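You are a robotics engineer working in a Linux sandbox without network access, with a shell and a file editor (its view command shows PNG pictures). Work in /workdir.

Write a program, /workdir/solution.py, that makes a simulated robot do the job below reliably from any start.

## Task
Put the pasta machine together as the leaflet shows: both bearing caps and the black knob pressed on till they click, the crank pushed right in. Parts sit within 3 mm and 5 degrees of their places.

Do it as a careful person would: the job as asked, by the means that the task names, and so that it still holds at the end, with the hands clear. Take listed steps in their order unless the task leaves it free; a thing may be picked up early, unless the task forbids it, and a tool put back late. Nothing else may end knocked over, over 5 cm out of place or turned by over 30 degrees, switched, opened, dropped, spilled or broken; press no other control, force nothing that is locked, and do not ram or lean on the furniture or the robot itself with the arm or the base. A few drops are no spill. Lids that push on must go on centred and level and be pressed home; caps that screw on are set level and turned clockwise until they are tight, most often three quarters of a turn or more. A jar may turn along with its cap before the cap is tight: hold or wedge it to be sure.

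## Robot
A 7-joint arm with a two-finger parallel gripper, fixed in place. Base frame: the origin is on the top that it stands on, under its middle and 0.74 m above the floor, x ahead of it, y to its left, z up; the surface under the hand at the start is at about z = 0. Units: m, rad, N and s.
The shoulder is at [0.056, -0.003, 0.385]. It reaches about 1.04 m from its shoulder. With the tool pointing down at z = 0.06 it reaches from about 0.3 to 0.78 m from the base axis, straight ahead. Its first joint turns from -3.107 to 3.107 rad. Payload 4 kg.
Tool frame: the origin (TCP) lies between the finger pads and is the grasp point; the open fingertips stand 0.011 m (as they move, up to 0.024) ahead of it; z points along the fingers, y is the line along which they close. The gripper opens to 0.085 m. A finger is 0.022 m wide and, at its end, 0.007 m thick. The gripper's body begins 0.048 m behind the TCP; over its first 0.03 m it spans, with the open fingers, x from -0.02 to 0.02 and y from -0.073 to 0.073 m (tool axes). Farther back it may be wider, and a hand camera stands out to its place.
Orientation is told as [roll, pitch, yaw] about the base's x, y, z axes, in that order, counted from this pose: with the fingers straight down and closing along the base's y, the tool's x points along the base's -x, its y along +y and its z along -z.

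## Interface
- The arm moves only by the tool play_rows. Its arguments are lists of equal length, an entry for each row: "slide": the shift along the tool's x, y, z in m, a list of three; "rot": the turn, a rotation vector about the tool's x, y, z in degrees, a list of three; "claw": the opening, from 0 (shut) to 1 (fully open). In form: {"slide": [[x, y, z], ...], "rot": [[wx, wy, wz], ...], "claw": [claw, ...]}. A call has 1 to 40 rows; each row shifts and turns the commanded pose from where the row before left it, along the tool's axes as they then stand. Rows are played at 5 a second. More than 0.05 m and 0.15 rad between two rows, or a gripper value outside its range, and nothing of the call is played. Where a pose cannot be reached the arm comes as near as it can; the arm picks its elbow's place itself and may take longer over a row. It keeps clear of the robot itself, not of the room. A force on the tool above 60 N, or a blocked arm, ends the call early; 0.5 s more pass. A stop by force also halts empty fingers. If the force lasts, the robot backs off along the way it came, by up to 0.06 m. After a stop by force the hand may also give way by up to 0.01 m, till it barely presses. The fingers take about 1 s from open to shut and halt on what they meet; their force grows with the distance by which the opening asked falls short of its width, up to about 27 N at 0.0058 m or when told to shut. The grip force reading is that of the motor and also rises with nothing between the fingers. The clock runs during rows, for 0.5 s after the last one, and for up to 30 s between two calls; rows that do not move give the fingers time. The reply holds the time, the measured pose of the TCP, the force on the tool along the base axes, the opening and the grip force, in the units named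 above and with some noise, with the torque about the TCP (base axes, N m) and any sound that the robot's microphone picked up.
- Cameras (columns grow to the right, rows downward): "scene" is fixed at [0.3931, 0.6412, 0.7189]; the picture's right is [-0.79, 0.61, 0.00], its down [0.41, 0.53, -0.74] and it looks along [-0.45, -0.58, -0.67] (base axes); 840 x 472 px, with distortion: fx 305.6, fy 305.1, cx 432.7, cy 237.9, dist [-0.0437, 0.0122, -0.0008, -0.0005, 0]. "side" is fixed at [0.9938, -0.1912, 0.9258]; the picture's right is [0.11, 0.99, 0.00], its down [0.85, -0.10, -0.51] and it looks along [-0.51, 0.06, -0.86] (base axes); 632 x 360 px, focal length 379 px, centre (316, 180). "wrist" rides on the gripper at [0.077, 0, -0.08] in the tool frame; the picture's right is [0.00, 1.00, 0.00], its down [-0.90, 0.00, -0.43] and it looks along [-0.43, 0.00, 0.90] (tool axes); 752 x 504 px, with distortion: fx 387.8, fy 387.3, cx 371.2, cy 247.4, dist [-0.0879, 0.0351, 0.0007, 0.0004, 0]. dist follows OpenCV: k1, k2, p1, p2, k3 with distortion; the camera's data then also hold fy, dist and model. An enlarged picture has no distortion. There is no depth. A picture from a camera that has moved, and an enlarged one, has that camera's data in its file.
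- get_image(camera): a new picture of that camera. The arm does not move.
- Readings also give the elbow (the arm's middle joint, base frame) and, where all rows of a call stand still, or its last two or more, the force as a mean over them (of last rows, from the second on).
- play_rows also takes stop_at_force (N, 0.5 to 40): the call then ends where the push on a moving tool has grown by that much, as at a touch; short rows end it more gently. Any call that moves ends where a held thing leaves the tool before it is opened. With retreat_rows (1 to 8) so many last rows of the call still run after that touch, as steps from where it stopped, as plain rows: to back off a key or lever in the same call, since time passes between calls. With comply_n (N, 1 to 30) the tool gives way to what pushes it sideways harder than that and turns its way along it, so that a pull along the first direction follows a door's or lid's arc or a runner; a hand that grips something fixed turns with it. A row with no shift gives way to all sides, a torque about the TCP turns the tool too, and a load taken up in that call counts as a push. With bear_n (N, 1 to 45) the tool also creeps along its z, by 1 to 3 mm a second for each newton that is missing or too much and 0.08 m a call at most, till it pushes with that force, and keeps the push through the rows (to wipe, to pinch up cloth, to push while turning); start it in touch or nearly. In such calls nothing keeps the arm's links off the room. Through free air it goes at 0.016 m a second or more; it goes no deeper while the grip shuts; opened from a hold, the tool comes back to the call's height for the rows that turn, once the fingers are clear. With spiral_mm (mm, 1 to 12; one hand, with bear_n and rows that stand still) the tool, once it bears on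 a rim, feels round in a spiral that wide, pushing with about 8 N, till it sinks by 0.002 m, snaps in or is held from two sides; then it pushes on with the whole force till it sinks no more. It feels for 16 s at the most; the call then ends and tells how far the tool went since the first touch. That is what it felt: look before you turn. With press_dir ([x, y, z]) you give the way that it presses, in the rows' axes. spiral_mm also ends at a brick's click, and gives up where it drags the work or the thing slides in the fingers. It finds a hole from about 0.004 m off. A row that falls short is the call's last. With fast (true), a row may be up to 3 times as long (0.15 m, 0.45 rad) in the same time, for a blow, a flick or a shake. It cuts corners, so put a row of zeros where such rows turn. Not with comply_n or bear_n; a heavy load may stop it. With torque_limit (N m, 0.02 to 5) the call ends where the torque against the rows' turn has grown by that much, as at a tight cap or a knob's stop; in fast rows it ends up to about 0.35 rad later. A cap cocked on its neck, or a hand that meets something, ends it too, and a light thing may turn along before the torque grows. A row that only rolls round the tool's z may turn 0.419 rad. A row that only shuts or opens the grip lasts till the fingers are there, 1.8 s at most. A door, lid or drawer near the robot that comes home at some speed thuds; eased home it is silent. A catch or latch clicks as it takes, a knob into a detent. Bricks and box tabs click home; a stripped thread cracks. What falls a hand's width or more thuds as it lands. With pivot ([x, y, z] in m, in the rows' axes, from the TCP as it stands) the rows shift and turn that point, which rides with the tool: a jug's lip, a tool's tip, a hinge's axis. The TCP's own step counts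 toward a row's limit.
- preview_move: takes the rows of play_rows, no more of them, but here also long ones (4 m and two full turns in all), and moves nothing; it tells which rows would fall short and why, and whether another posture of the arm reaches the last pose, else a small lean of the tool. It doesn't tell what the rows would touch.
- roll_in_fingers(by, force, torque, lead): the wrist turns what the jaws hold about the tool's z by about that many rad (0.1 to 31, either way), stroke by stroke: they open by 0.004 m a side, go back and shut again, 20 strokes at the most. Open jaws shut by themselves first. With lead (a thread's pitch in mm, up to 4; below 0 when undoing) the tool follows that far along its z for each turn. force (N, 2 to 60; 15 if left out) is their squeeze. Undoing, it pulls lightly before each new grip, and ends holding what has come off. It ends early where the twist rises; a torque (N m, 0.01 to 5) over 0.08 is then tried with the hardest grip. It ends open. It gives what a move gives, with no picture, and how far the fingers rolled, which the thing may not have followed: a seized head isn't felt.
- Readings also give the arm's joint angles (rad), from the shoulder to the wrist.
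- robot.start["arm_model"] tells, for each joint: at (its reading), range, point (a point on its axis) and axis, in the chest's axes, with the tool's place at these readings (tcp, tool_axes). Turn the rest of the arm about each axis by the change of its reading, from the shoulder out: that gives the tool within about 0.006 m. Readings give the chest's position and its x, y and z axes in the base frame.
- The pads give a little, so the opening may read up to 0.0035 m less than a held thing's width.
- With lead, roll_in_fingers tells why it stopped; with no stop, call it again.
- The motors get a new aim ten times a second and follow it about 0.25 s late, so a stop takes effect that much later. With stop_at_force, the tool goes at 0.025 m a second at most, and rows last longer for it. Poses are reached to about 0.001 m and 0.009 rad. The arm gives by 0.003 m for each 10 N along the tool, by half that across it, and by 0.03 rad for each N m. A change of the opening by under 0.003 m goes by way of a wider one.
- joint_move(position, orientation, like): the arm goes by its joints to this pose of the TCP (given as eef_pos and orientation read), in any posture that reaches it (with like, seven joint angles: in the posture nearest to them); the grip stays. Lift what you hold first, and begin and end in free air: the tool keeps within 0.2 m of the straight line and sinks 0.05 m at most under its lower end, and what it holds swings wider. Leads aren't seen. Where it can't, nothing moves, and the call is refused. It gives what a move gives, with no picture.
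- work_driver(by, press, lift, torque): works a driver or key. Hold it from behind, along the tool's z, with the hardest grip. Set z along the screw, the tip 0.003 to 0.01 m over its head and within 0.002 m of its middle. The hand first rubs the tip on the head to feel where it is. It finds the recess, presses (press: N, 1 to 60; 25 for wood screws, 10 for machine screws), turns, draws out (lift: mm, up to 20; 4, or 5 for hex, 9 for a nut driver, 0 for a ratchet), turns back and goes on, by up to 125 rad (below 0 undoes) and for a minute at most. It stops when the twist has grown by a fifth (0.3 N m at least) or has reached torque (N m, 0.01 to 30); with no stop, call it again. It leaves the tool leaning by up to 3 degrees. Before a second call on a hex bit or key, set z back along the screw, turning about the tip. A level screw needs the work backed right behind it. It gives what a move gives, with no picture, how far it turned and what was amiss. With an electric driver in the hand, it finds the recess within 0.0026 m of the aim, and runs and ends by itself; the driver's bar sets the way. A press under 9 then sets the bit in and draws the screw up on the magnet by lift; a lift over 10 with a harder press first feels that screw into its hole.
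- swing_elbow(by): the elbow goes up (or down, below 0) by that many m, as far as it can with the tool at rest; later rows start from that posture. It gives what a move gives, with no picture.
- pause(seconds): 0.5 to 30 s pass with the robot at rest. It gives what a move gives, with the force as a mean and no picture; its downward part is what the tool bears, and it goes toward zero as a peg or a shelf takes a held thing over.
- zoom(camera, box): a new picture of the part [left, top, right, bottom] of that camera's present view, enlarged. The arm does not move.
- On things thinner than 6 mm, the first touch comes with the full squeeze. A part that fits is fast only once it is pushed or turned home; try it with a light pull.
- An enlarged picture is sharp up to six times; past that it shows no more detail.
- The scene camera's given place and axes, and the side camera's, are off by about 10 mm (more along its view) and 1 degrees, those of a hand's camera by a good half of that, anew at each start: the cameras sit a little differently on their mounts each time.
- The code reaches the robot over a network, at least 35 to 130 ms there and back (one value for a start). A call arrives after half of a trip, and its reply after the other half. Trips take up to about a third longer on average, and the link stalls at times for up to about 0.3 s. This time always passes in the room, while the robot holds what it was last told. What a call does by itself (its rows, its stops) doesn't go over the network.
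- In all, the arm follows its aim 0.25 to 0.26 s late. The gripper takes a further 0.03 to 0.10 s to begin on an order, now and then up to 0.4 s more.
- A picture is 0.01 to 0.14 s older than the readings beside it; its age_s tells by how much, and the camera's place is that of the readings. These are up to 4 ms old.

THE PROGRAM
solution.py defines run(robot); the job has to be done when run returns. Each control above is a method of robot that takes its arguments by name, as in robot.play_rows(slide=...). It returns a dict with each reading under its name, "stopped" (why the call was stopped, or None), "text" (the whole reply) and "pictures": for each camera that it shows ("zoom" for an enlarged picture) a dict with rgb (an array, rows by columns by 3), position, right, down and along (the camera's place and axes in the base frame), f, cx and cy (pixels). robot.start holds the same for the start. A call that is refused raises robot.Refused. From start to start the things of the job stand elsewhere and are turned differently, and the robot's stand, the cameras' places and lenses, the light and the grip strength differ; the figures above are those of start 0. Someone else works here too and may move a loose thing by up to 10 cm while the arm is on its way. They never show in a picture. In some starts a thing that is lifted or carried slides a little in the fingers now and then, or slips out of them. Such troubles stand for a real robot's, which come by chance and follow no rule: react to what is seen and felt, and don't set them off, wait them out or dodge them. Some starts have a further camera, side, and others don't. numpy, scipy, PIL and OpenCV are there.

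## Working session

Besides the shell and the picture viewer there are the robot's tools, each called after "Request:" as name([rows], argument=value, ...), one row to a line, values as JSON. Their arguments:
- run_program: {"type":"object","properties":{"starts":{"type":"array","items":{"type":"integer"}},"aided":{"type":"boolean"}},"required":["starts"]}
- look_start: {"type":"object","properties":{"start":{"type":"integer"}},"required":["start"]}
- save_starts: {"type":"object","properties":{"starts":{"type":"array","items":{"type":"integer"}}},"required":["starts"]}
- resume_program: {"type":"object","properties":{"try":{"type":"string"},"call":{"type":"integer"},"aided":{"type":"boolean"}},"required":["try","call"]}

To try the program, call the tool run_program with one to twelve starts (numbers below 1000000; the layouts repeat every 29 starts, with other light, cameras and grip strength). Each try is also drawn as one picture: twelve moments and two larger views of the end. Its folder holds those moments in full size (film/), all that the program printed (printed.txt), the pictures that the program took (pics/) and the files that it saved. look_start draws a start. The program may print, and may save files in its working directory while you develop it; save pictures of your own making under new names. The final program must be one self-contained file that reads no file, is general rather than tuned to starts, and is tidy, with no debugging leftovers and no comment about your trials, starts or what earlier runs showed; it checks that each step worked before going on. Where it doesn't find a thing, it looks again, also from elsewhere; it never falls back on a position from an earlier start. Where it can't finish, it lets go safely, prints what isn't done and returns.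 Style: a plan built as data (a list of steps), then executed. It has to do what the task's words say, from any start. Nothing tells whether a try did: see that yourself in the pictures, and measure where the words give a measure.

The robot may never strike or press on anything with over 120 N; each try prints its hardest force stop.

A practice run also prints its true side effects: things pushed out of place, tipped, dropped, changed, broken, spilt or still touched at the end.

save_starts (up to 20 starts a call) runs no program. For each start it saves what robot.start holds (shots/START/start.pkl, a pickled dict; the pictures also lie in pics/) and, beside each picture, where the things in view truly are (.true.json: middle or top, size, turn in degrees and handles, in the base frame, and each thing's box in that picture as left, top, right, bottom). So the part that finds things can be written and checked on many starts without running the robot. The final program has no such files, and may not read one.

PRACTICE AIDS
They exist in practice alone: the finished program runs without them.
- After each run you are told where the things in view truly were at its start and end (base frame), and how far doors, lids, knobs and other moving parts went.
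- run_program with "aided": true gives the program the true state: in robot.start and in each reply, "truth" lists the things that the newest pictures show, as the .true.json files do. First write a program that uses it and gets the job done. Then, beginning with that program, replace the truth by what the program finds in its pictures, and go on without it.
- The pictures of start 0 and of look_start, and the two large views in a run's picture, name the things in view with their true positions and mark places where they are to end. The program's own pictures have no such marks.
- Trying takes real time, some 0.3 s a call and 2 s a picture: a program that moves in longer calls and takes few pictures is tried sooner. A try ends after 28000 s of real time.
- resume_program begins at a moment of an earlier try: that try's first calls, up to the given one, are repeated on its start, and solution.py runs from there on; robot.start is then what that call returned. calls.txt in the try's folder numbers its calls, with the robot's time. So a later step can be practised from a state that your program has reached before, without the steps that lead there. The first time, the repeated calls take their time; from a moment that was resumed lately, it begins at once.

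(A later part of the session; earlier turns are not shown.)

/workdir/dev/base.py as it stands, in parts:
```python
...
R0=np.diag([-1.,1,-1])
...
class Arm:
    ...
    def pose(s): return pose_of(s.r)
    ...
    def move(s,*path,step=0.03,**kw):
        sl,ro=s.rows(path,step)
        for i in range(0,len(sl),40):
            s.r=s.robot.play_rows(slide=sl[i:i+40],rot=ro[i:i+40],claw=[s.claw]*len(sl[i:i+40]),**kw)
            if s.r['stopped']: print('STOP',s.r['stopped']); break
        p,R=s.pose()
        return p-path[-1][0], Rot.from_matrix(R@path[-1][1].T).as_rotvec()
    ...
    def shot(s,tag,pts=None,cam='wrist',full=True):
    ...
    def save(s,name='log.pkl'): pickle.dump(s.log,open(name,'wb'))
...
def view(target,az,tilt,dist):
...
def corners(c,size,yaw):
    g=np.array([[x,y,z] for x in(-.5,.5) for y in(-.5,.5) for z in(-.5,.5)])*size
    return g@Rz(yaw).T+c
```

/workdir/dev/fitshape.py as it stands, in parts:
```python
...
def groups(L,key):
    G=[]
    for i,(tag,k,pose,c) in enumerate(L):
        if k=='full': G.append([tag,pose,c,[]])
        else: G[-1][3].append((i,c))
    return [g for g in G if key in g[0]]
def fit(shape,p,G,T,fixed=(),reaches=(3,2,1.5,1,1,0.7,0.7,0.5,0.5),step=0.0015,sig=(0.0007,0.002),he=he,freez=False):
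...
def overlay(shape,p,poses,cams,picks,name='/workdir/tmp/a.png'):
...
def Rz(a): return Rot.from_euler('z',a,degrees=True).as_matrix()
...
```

View /workdir/tmp/p1.png

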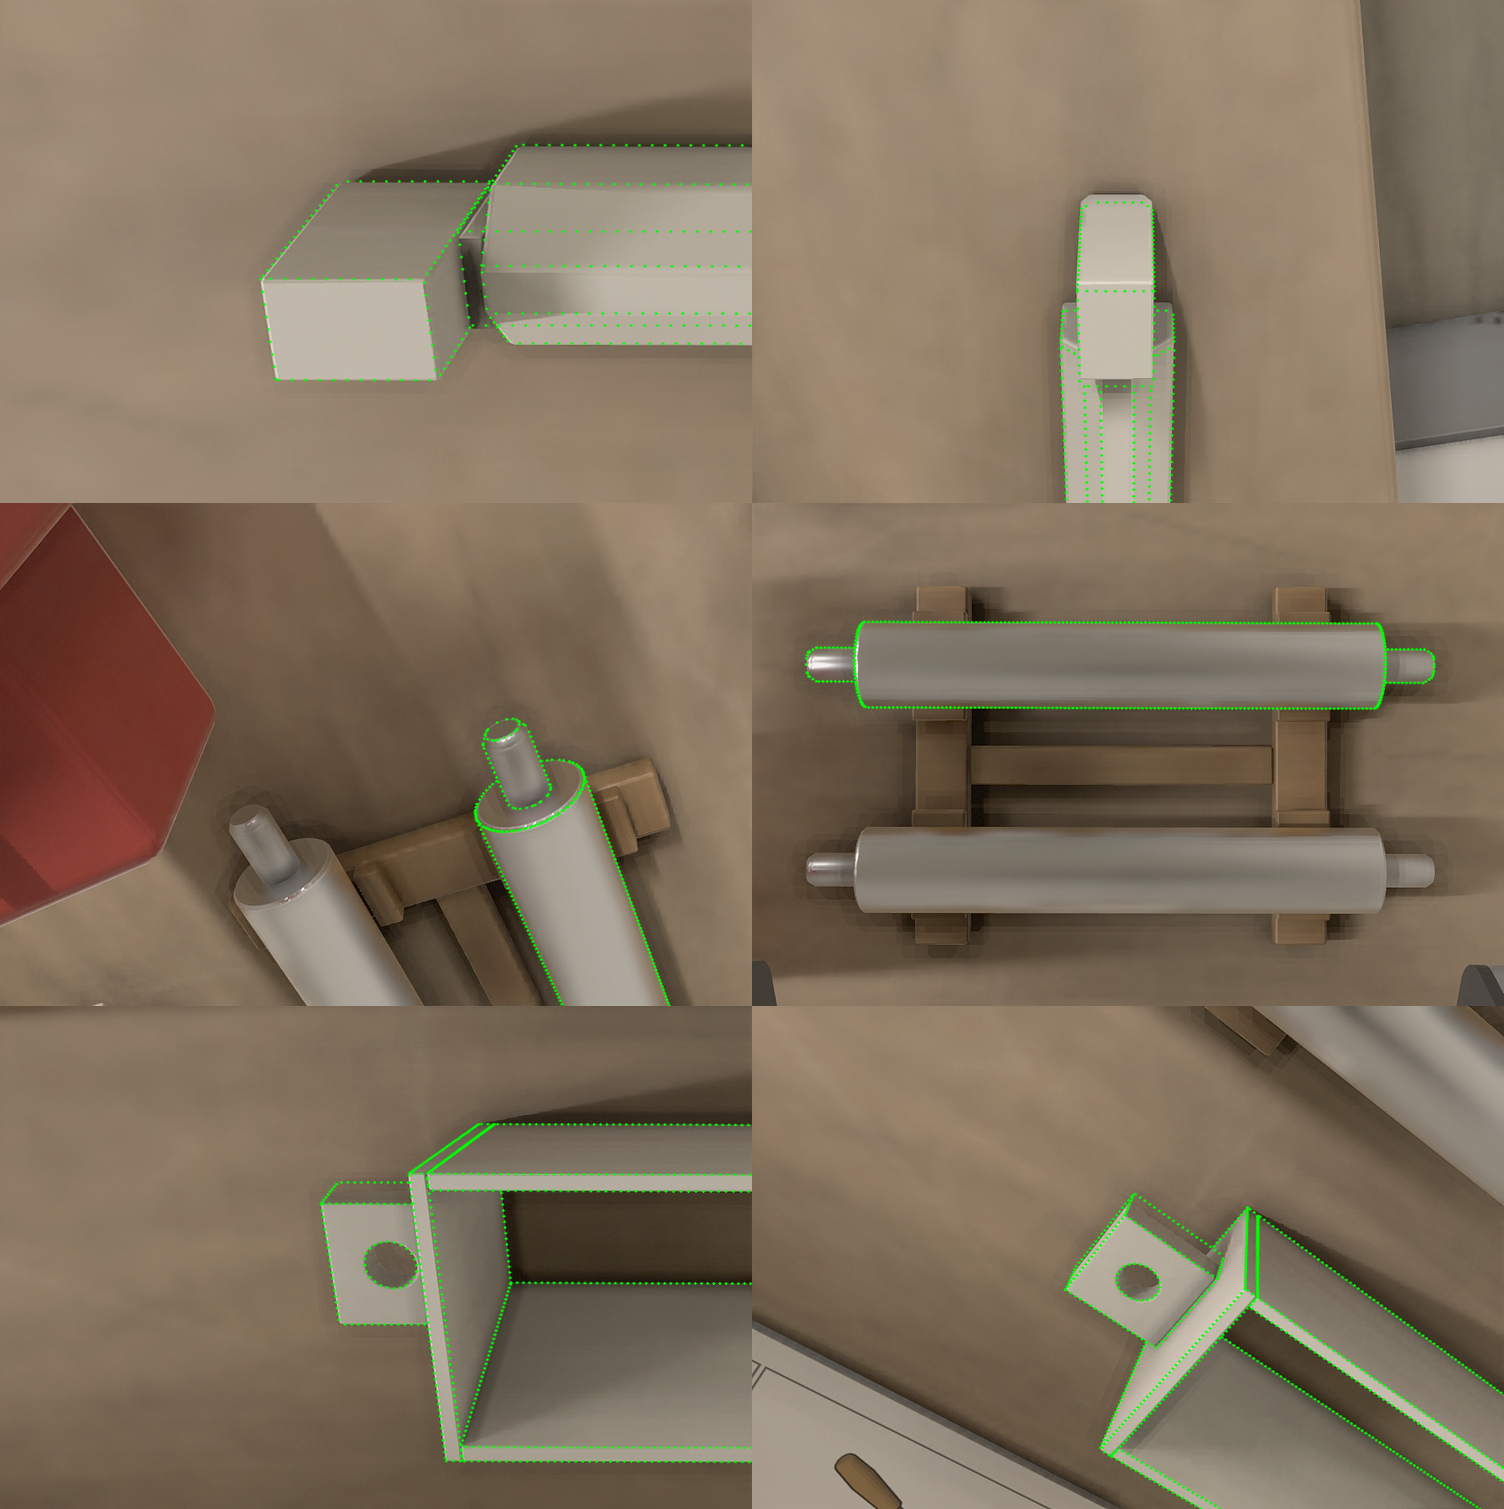

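View /workdir/tmp/p2.png

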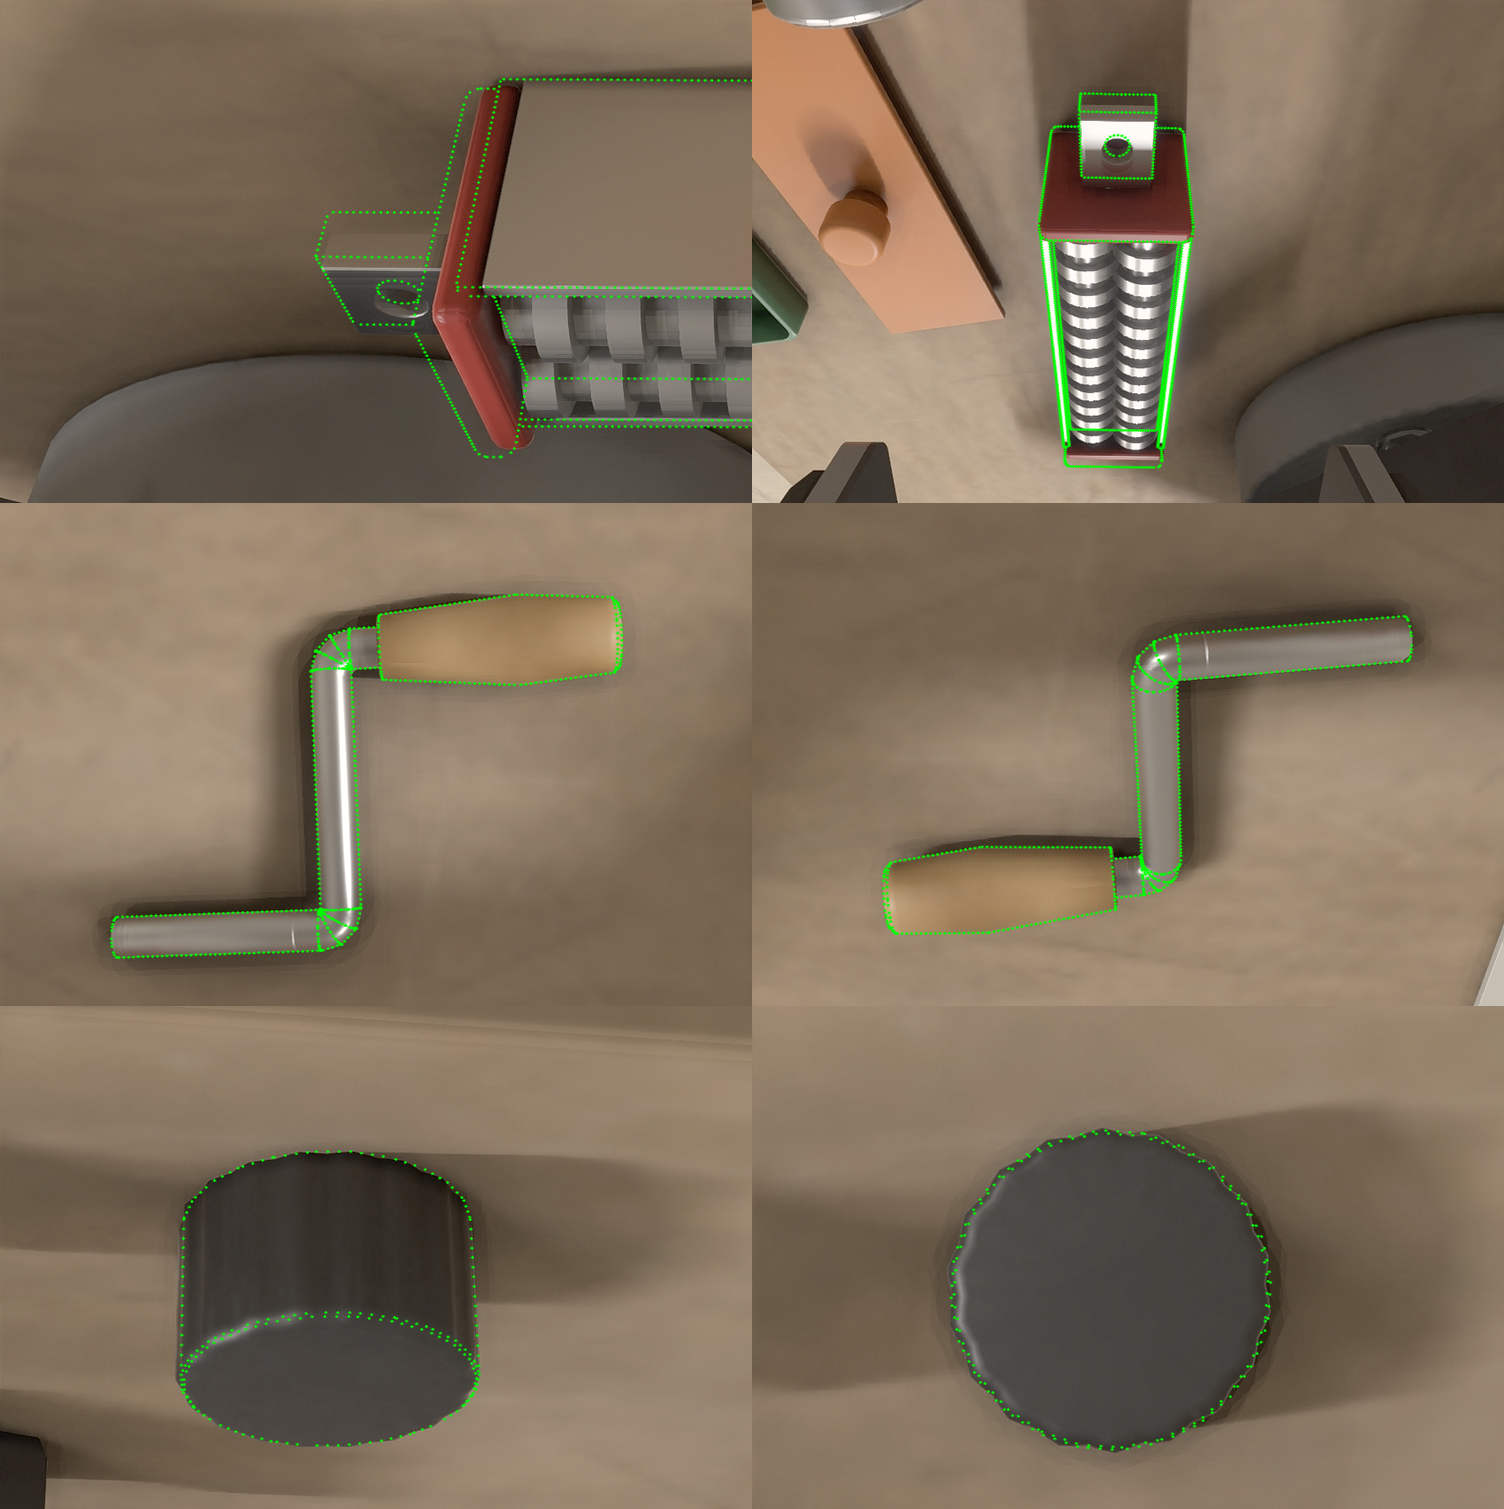

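```bash
cd /workdir; cat > tmp/fitparts2.py <<'E'
import sys,pickle; sys.path.insert(0,'/workdir/dev')
from fitshape import *
out=pickle.load(open('tmp/parts_fit.pkl','rb'))
def go(name,shape,p,key,c,yaw,picks,R=None,off=(0,0,0),fixed=(),**kw):
    G=groups(L6,key); R=Rz(yaw) if R is None else R; print(name)
    p,poses,cams,T=fit(shape,p,G,(R,np.array(c)+R@off+[0.001,0.0005,0.000]),fixed=fixed,step=0.001,**kw)
    overlay(shape,p,poses,cams,picks,f'/workdir/tmp/o_{name}.png'); out[name]=p
go('hopper',hopper,{**out['hopper'],'e0':17.5},'hopper',[0.582,-0.459,0],129,[(2,2),(4,2)],freez=True)
go('noodle',noodle,dict(x0=66,x1=73,ry=24,rz=51,rr=2.5,y=23.8,w=2.7,z=45,z0=1,cz=5,ex=100,ey=11,e0=24,e1=32,hx=89,hr=4.6),'noodle',[0.223,0.017,0],130,[(0,2),(4,0)],freez=True,fixed=('cz',))
pickle.dump(out,open('tmp/parts_fit2.pkl','wb'))
cv2.imwrite(f'tmp/a.png',cv2.resize(np.vstack([cv2.imread(f'tmp/o_{n}.png') for n in ('hopper','noodle','lid')]),None,fx=0.8,fy=0.8,interpolation=cv2.INTER_AREA))
E
python3 tmp/fitparts2.py
cat > dev/e3.py <<'E'
def run(robot):
    A=Arm(robot)
    c=np.array([0.4353,-0.1802,0.0]); fy=np.radians(135); F=Rz(fy)
    def L(*v): return c+F@np.array(v,float)
    def show(tag):
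        p,R=A.pose(); print(tag,'t',A.r['time_s'],(F.T@(p-c)*1e3).round(1),(Rot.from_matrix(F.T@R@R1.T@F).as_rotvec()*1e3).round(1),A.r['joint angles'],A.r['contact_force'],A.r['torque'])
    R1=F@R0
    p,R=A.pose()
    A.move((p+[0.1,0.1,0],R))
    A.move((L(0,0,0.25),Rz(1.2)@R0),(L(0,0,0.16),R1)); show('arrive')
    A.r=robot.swing_elbow(by=0.3); print(A.r['text']); show('swing')
    def step(v,w=(0,0,0),n=1,**kw):
        A.r=robot.play_rows(slide=[[float(a)*1e-3/n for a in v]]*n,rot=[[float(np.degrees(a*1e-3))/n for a in w]]*n,claw=[1]*n,**kw); show(f'{v} {w}')
    for i in range(3): step((0,0,0))
    A.r=robot.pause(seconds=2); show('pause')
    for ax in range(3):
        for d in (0.3,0.3,0.3,0.3,0.3,-0.3,-0.3,-0.3,-0.3,-0.3,3,-3):
            v=[0,0,0]; v[ax]=d; step(v)
    for ax in range(3):
        for d in (3,3,3,3,3,-3,-3,-3,-3,-3,30,-30):
            v=[0,0,0]; v[ax]=d; step((0,0,0),v)
    for i in range(4):
        step((0,0,40),n=4); A.shot('hover'); step((0,0,-40),n=4); A.shot('hover')
    for k,yaw in enumerate((0,-45,-90,45)):
        A.move((L(0,-0.1,0.2),Rz(np.radians(yaw))@R1)); show('hand')
        for cam in ('scene','side'):
            A.shot(f'hand {yaw}',corners(A.pose()[0]+[0,0,0.08],[0.16,0.16,0.2],0),cam=cam)
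    A.shot('stand',corners([-0.03,0,0.1],[0.35,0.3,0.2],0),cam='scene')
    A.shot('stand',corners([-0.03,0,0.1],[0.35,0.3,0.2],0),cam='side')
    for az,tilt in ((405,45),(360,45),(320,45)):
        A.move(view([0.08,0,0.05],np.radians(az),np.radians(tilt),0.45)); A.shot('stand wrist')
    A.save()
E
cat dev/base.py dev/e3.py > solution.py
```

```text
hopper
median mm 0.09141075729633438 pose [ 0.5826 -0.4585 -0.0007] [  0.      0.    129.105]
x=72.0, y0=18.0, y1=26.9, z=45.5, w=2.9, ex=95.1, ey=11.9, e0=18.1, e1=23.5, hx=84.3, hr=4.6
noodle
median mm 0.09643204305479738 pose [0.2241 0.0177 0.0002] [ -0.       0.     129.8913]
x0=65.9, x1=74.9, ry=23.6, rz=49.5, rr=2.2, y=23.8, w=2.7, z=43.9, z0=-0.6, cz=5.0, ex=99.8, ey=10.9, e0=24.5, e1=31.9, hx=89.0, hr=4.6
```

View /workdir/tmp/a.png

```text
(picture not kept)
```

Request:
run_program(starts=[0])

```text
start 0: the program ran to its end; ended at 99 s after 125 calls; force stops 0; side effects: none; picture: runs/007_start0/film.png
truly, at the start (base frame, m): crumb tray middle [0.391, 0.101, 0.01], turned 142.0 degrees; scraper middle [0.745, -0.231, 0.012], turned 124.0 degrees; steel roller middle [0.66, -0.338, 0.02], turned 40.0 degrees; scraper middle [0.703, -0.27, 0.012], turned 138.0 degrees; steel roller middle [0.615, -0.376, 0.02], turned 40.0 degrees; hopper middle [0.582, -0.459, 0.023], turned 129.0 degrees; hopper lid middle [0.325, 0.04, 0.017], turned 143.0 degrees; noodle attachment middle [0.223, 0.017, 0.026], turned 130.0 degrees; crank middle [0.187, -0.269, 0.009], turned 138.0 degrees; bearing cap middle [0.545, -0.098, 0.021], turned -151.0 degrees; bearing cap middle [0.571, -0.031, 0.021], turned -151.0 degrees; gap knob middle [0.623, -0.089, 0.01], turned -47.0 degrees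; leaflet middle [0.394, -0.508, 0.133], turned 132.0 degrees; pasta machine frame middle [0.455, -0.172, 0.058], turned 135.0 degrees
truly, at the end (base frame, m): crumb tray middle [0.391, 0.101, 0.01], turned 142.0 degrees; scraper middle [0.745, -0.231, 0.012], turned 124.0 degrees; steel roller middle [0.66, -0.338, 0.02], turned 40.0 degrees; scraper middle [0.703, -0.27, 0.012], turned 138.0 degrees; steel roller middle [0.615, -0.376, 0.02], turned 40.0 degrees; hopper middle [0.582, -0.459, 0.023], turned 129.0 degrees; hopper lid middle [0.325, 0.04, 0.017], turned 143.0 degrees; noodle attachment middle [0.223, 0.017, 0.026], turned 130.0 degrees; crank middle [0.187, -0.269, 0.009], turned 138.0 degrees; bearing cap middle [0.545, -0.098, 0.021], turned -151.0 degrees; bearing cap middle [0.571, -0.031, 0.021], turned -151.0 degrees; gap knob middle [0.623, -0.089, 0.01], turned -47.0 degrees; pasta machine frame middle [0.455, -0.172, 0.058], turned 135.0 degrees
9, 1.937, 0.086, 0.592, -0.429] [0.2, -0.1, -0.5] [-0.02, 0.01, -0.02]
(0, 0, 0) [0, 0, -3] t 65.7 [ -0.1  -1.  159.6] [-3.   0.  -3.2] [-0.517, 0.614, -0.093, 1.937, 0.089, 0.592, -0.422] [-0.3, -0.4, 0.0] [-0.02, 0.02, 0.03]
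(0, 0, 0) [0, 0, -3] t 66.5 [ -0.1  -1.1 159.6] [-3.   0.  -3.2] [-0.515, 0.614, -0.093, 1.937, 0.089, 0.592, -0.422] [-0.8, 0.5, 0.3] [0.01, 0.0, 0.0]
(0, 0, 0) [0, 0, 30] t 67.2 [  1.2  -0.9 159.5] [ -3.    0.  -30.2] [-0.51, 0.611, -0.084, 1.943, 0.08, 0.59, -0.442] [0.2, -0.5, 0.2] [0.02, -0.01, 0.0]
(0, 0, 0) [0, 0, -30] t 68.0 [  1.1  -0.8 159.6] [-4.   2.  -5.2] [-0.515, 0.613, -0.091, 1.941, 0.087, 0.59, -0.422] [0.2, -0.1, -0.5] [0.0, -0.02, 0.01]
(0, 0, 40) (0, 0, 0) t 69.4 [  2.4   0.6 119.4] [-3.   0.  -3.2] [-0.504, 0.696, -0.073, 1.969, 0.096, 0.478, -0.426] [-0.4, 0.4, 0.0] [0.01, 0.0, -0.01]
(0, 0, -40) (0, 0, 0) t 70.8 [  1.4  -0.7 159.8] [-3.   2.  -3.2] [-0.511, 0.609, -0.086, 1.943, 0.082, 0.588, -0.417] [-0.1, -0.3, 0.0] [-0.03, -0.02, -0.03]
(0, 0, 40) (0, 0, 0) t 72.4 [  2.1  -0.8 118.4] [-3.   0.  -3.2] [-0.497, 0.7, -0.068, 1.965, 0.089, 0.476, -0.422] [0.0, 0.9, -0.2] [-0.02, -0.01, 0.01]
(0, 0, -40) (0, 0, 0) t 73.8 [  0.4  -1.1 160. ] [-3.   2.  -3.2] [-0.506, 0.611, -0.079, 1.941, 0.075, 0.59, -0.41] [-0.3, 0.7, -0.4] [0.03, -0.01, -0.01]
(0, 0, 40) (0, 0, 0) t 75.2 [  1.6  -0.8 119.8] [-3.   0.  -3.2] [-0.494, 0.698, -0.063, 1.963, 0.082, 0.482, -0.415] [0.8, 0.0, 0.0] [0.0, 0.01, -0.04]
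(0, 0, -40) (0, 0, 0) t 76.8 [  0.4  -0.3 158.7] [-3.   2.  -3.2] [-0.504, 0.613, -0.073, 1.943, 0.07, 0.586, -0.403] [0.5, -0.1, 0.8] [0.02, 0.01, 0.06]
(0, 0, 40) (0, 0, 0) t 78.3 [  0.4   0.6 118.6] [-3.   0.  -3.2] [-0.496, 0.702, -0.059, 1.962, 0.075, 0.48, -0.407] [-0.3, 0.2, 0.1] [-0.01, 0.01, 0.01]
(0, 0, -40) (0, 0, 0) t 79.8 [  0.4  -1.6 160.1] [-5.   2.  -5.2] [-0.497, 0.609, -0.068, 1.941, 0.063, 0.588, -0.4] [0.4, -0.4, 0.2] [-0.01, -0.02, -0.02]
hand t 81.3 [  1.3 -99.2 198.9] [ 9.  -3.   3.8] [-0.274, 0.606, -0.052, 1.756, 0.049, 0.791, -0.583] [0.4, -0.4, 0.0] [0.03, 0.01, -0.01]
hand t 83.5 [ -1.3 -99.8 200.3] [  -8.2   -1.  -787.2] [-0.152, 0.597, 0.145, 1.766, -0.124, 0.782, -1.215] [1.3, -0.3, -0.4] [0.0, -0.01, 0.01]
hand t 85.7 [  -0.3 -100.   200. ] [   -3.1    -0.  -1570.2] [0.005, 0.614, 0.374, 1.77, -0.297, 0.81, -1.843] [-0.1, 0.6, -0.3] [0.02, 0.0, 0.04]
hand t 90.4 [  -0.4 -100.9  200.9] [  5.4  -7.7 786. ] [-0.421, 0.625, -0.271, 1.74, 0.222, 0.815, 0.044] [0.1, -0.3, -0.5] [0.04, 0.0, 0.0]
```

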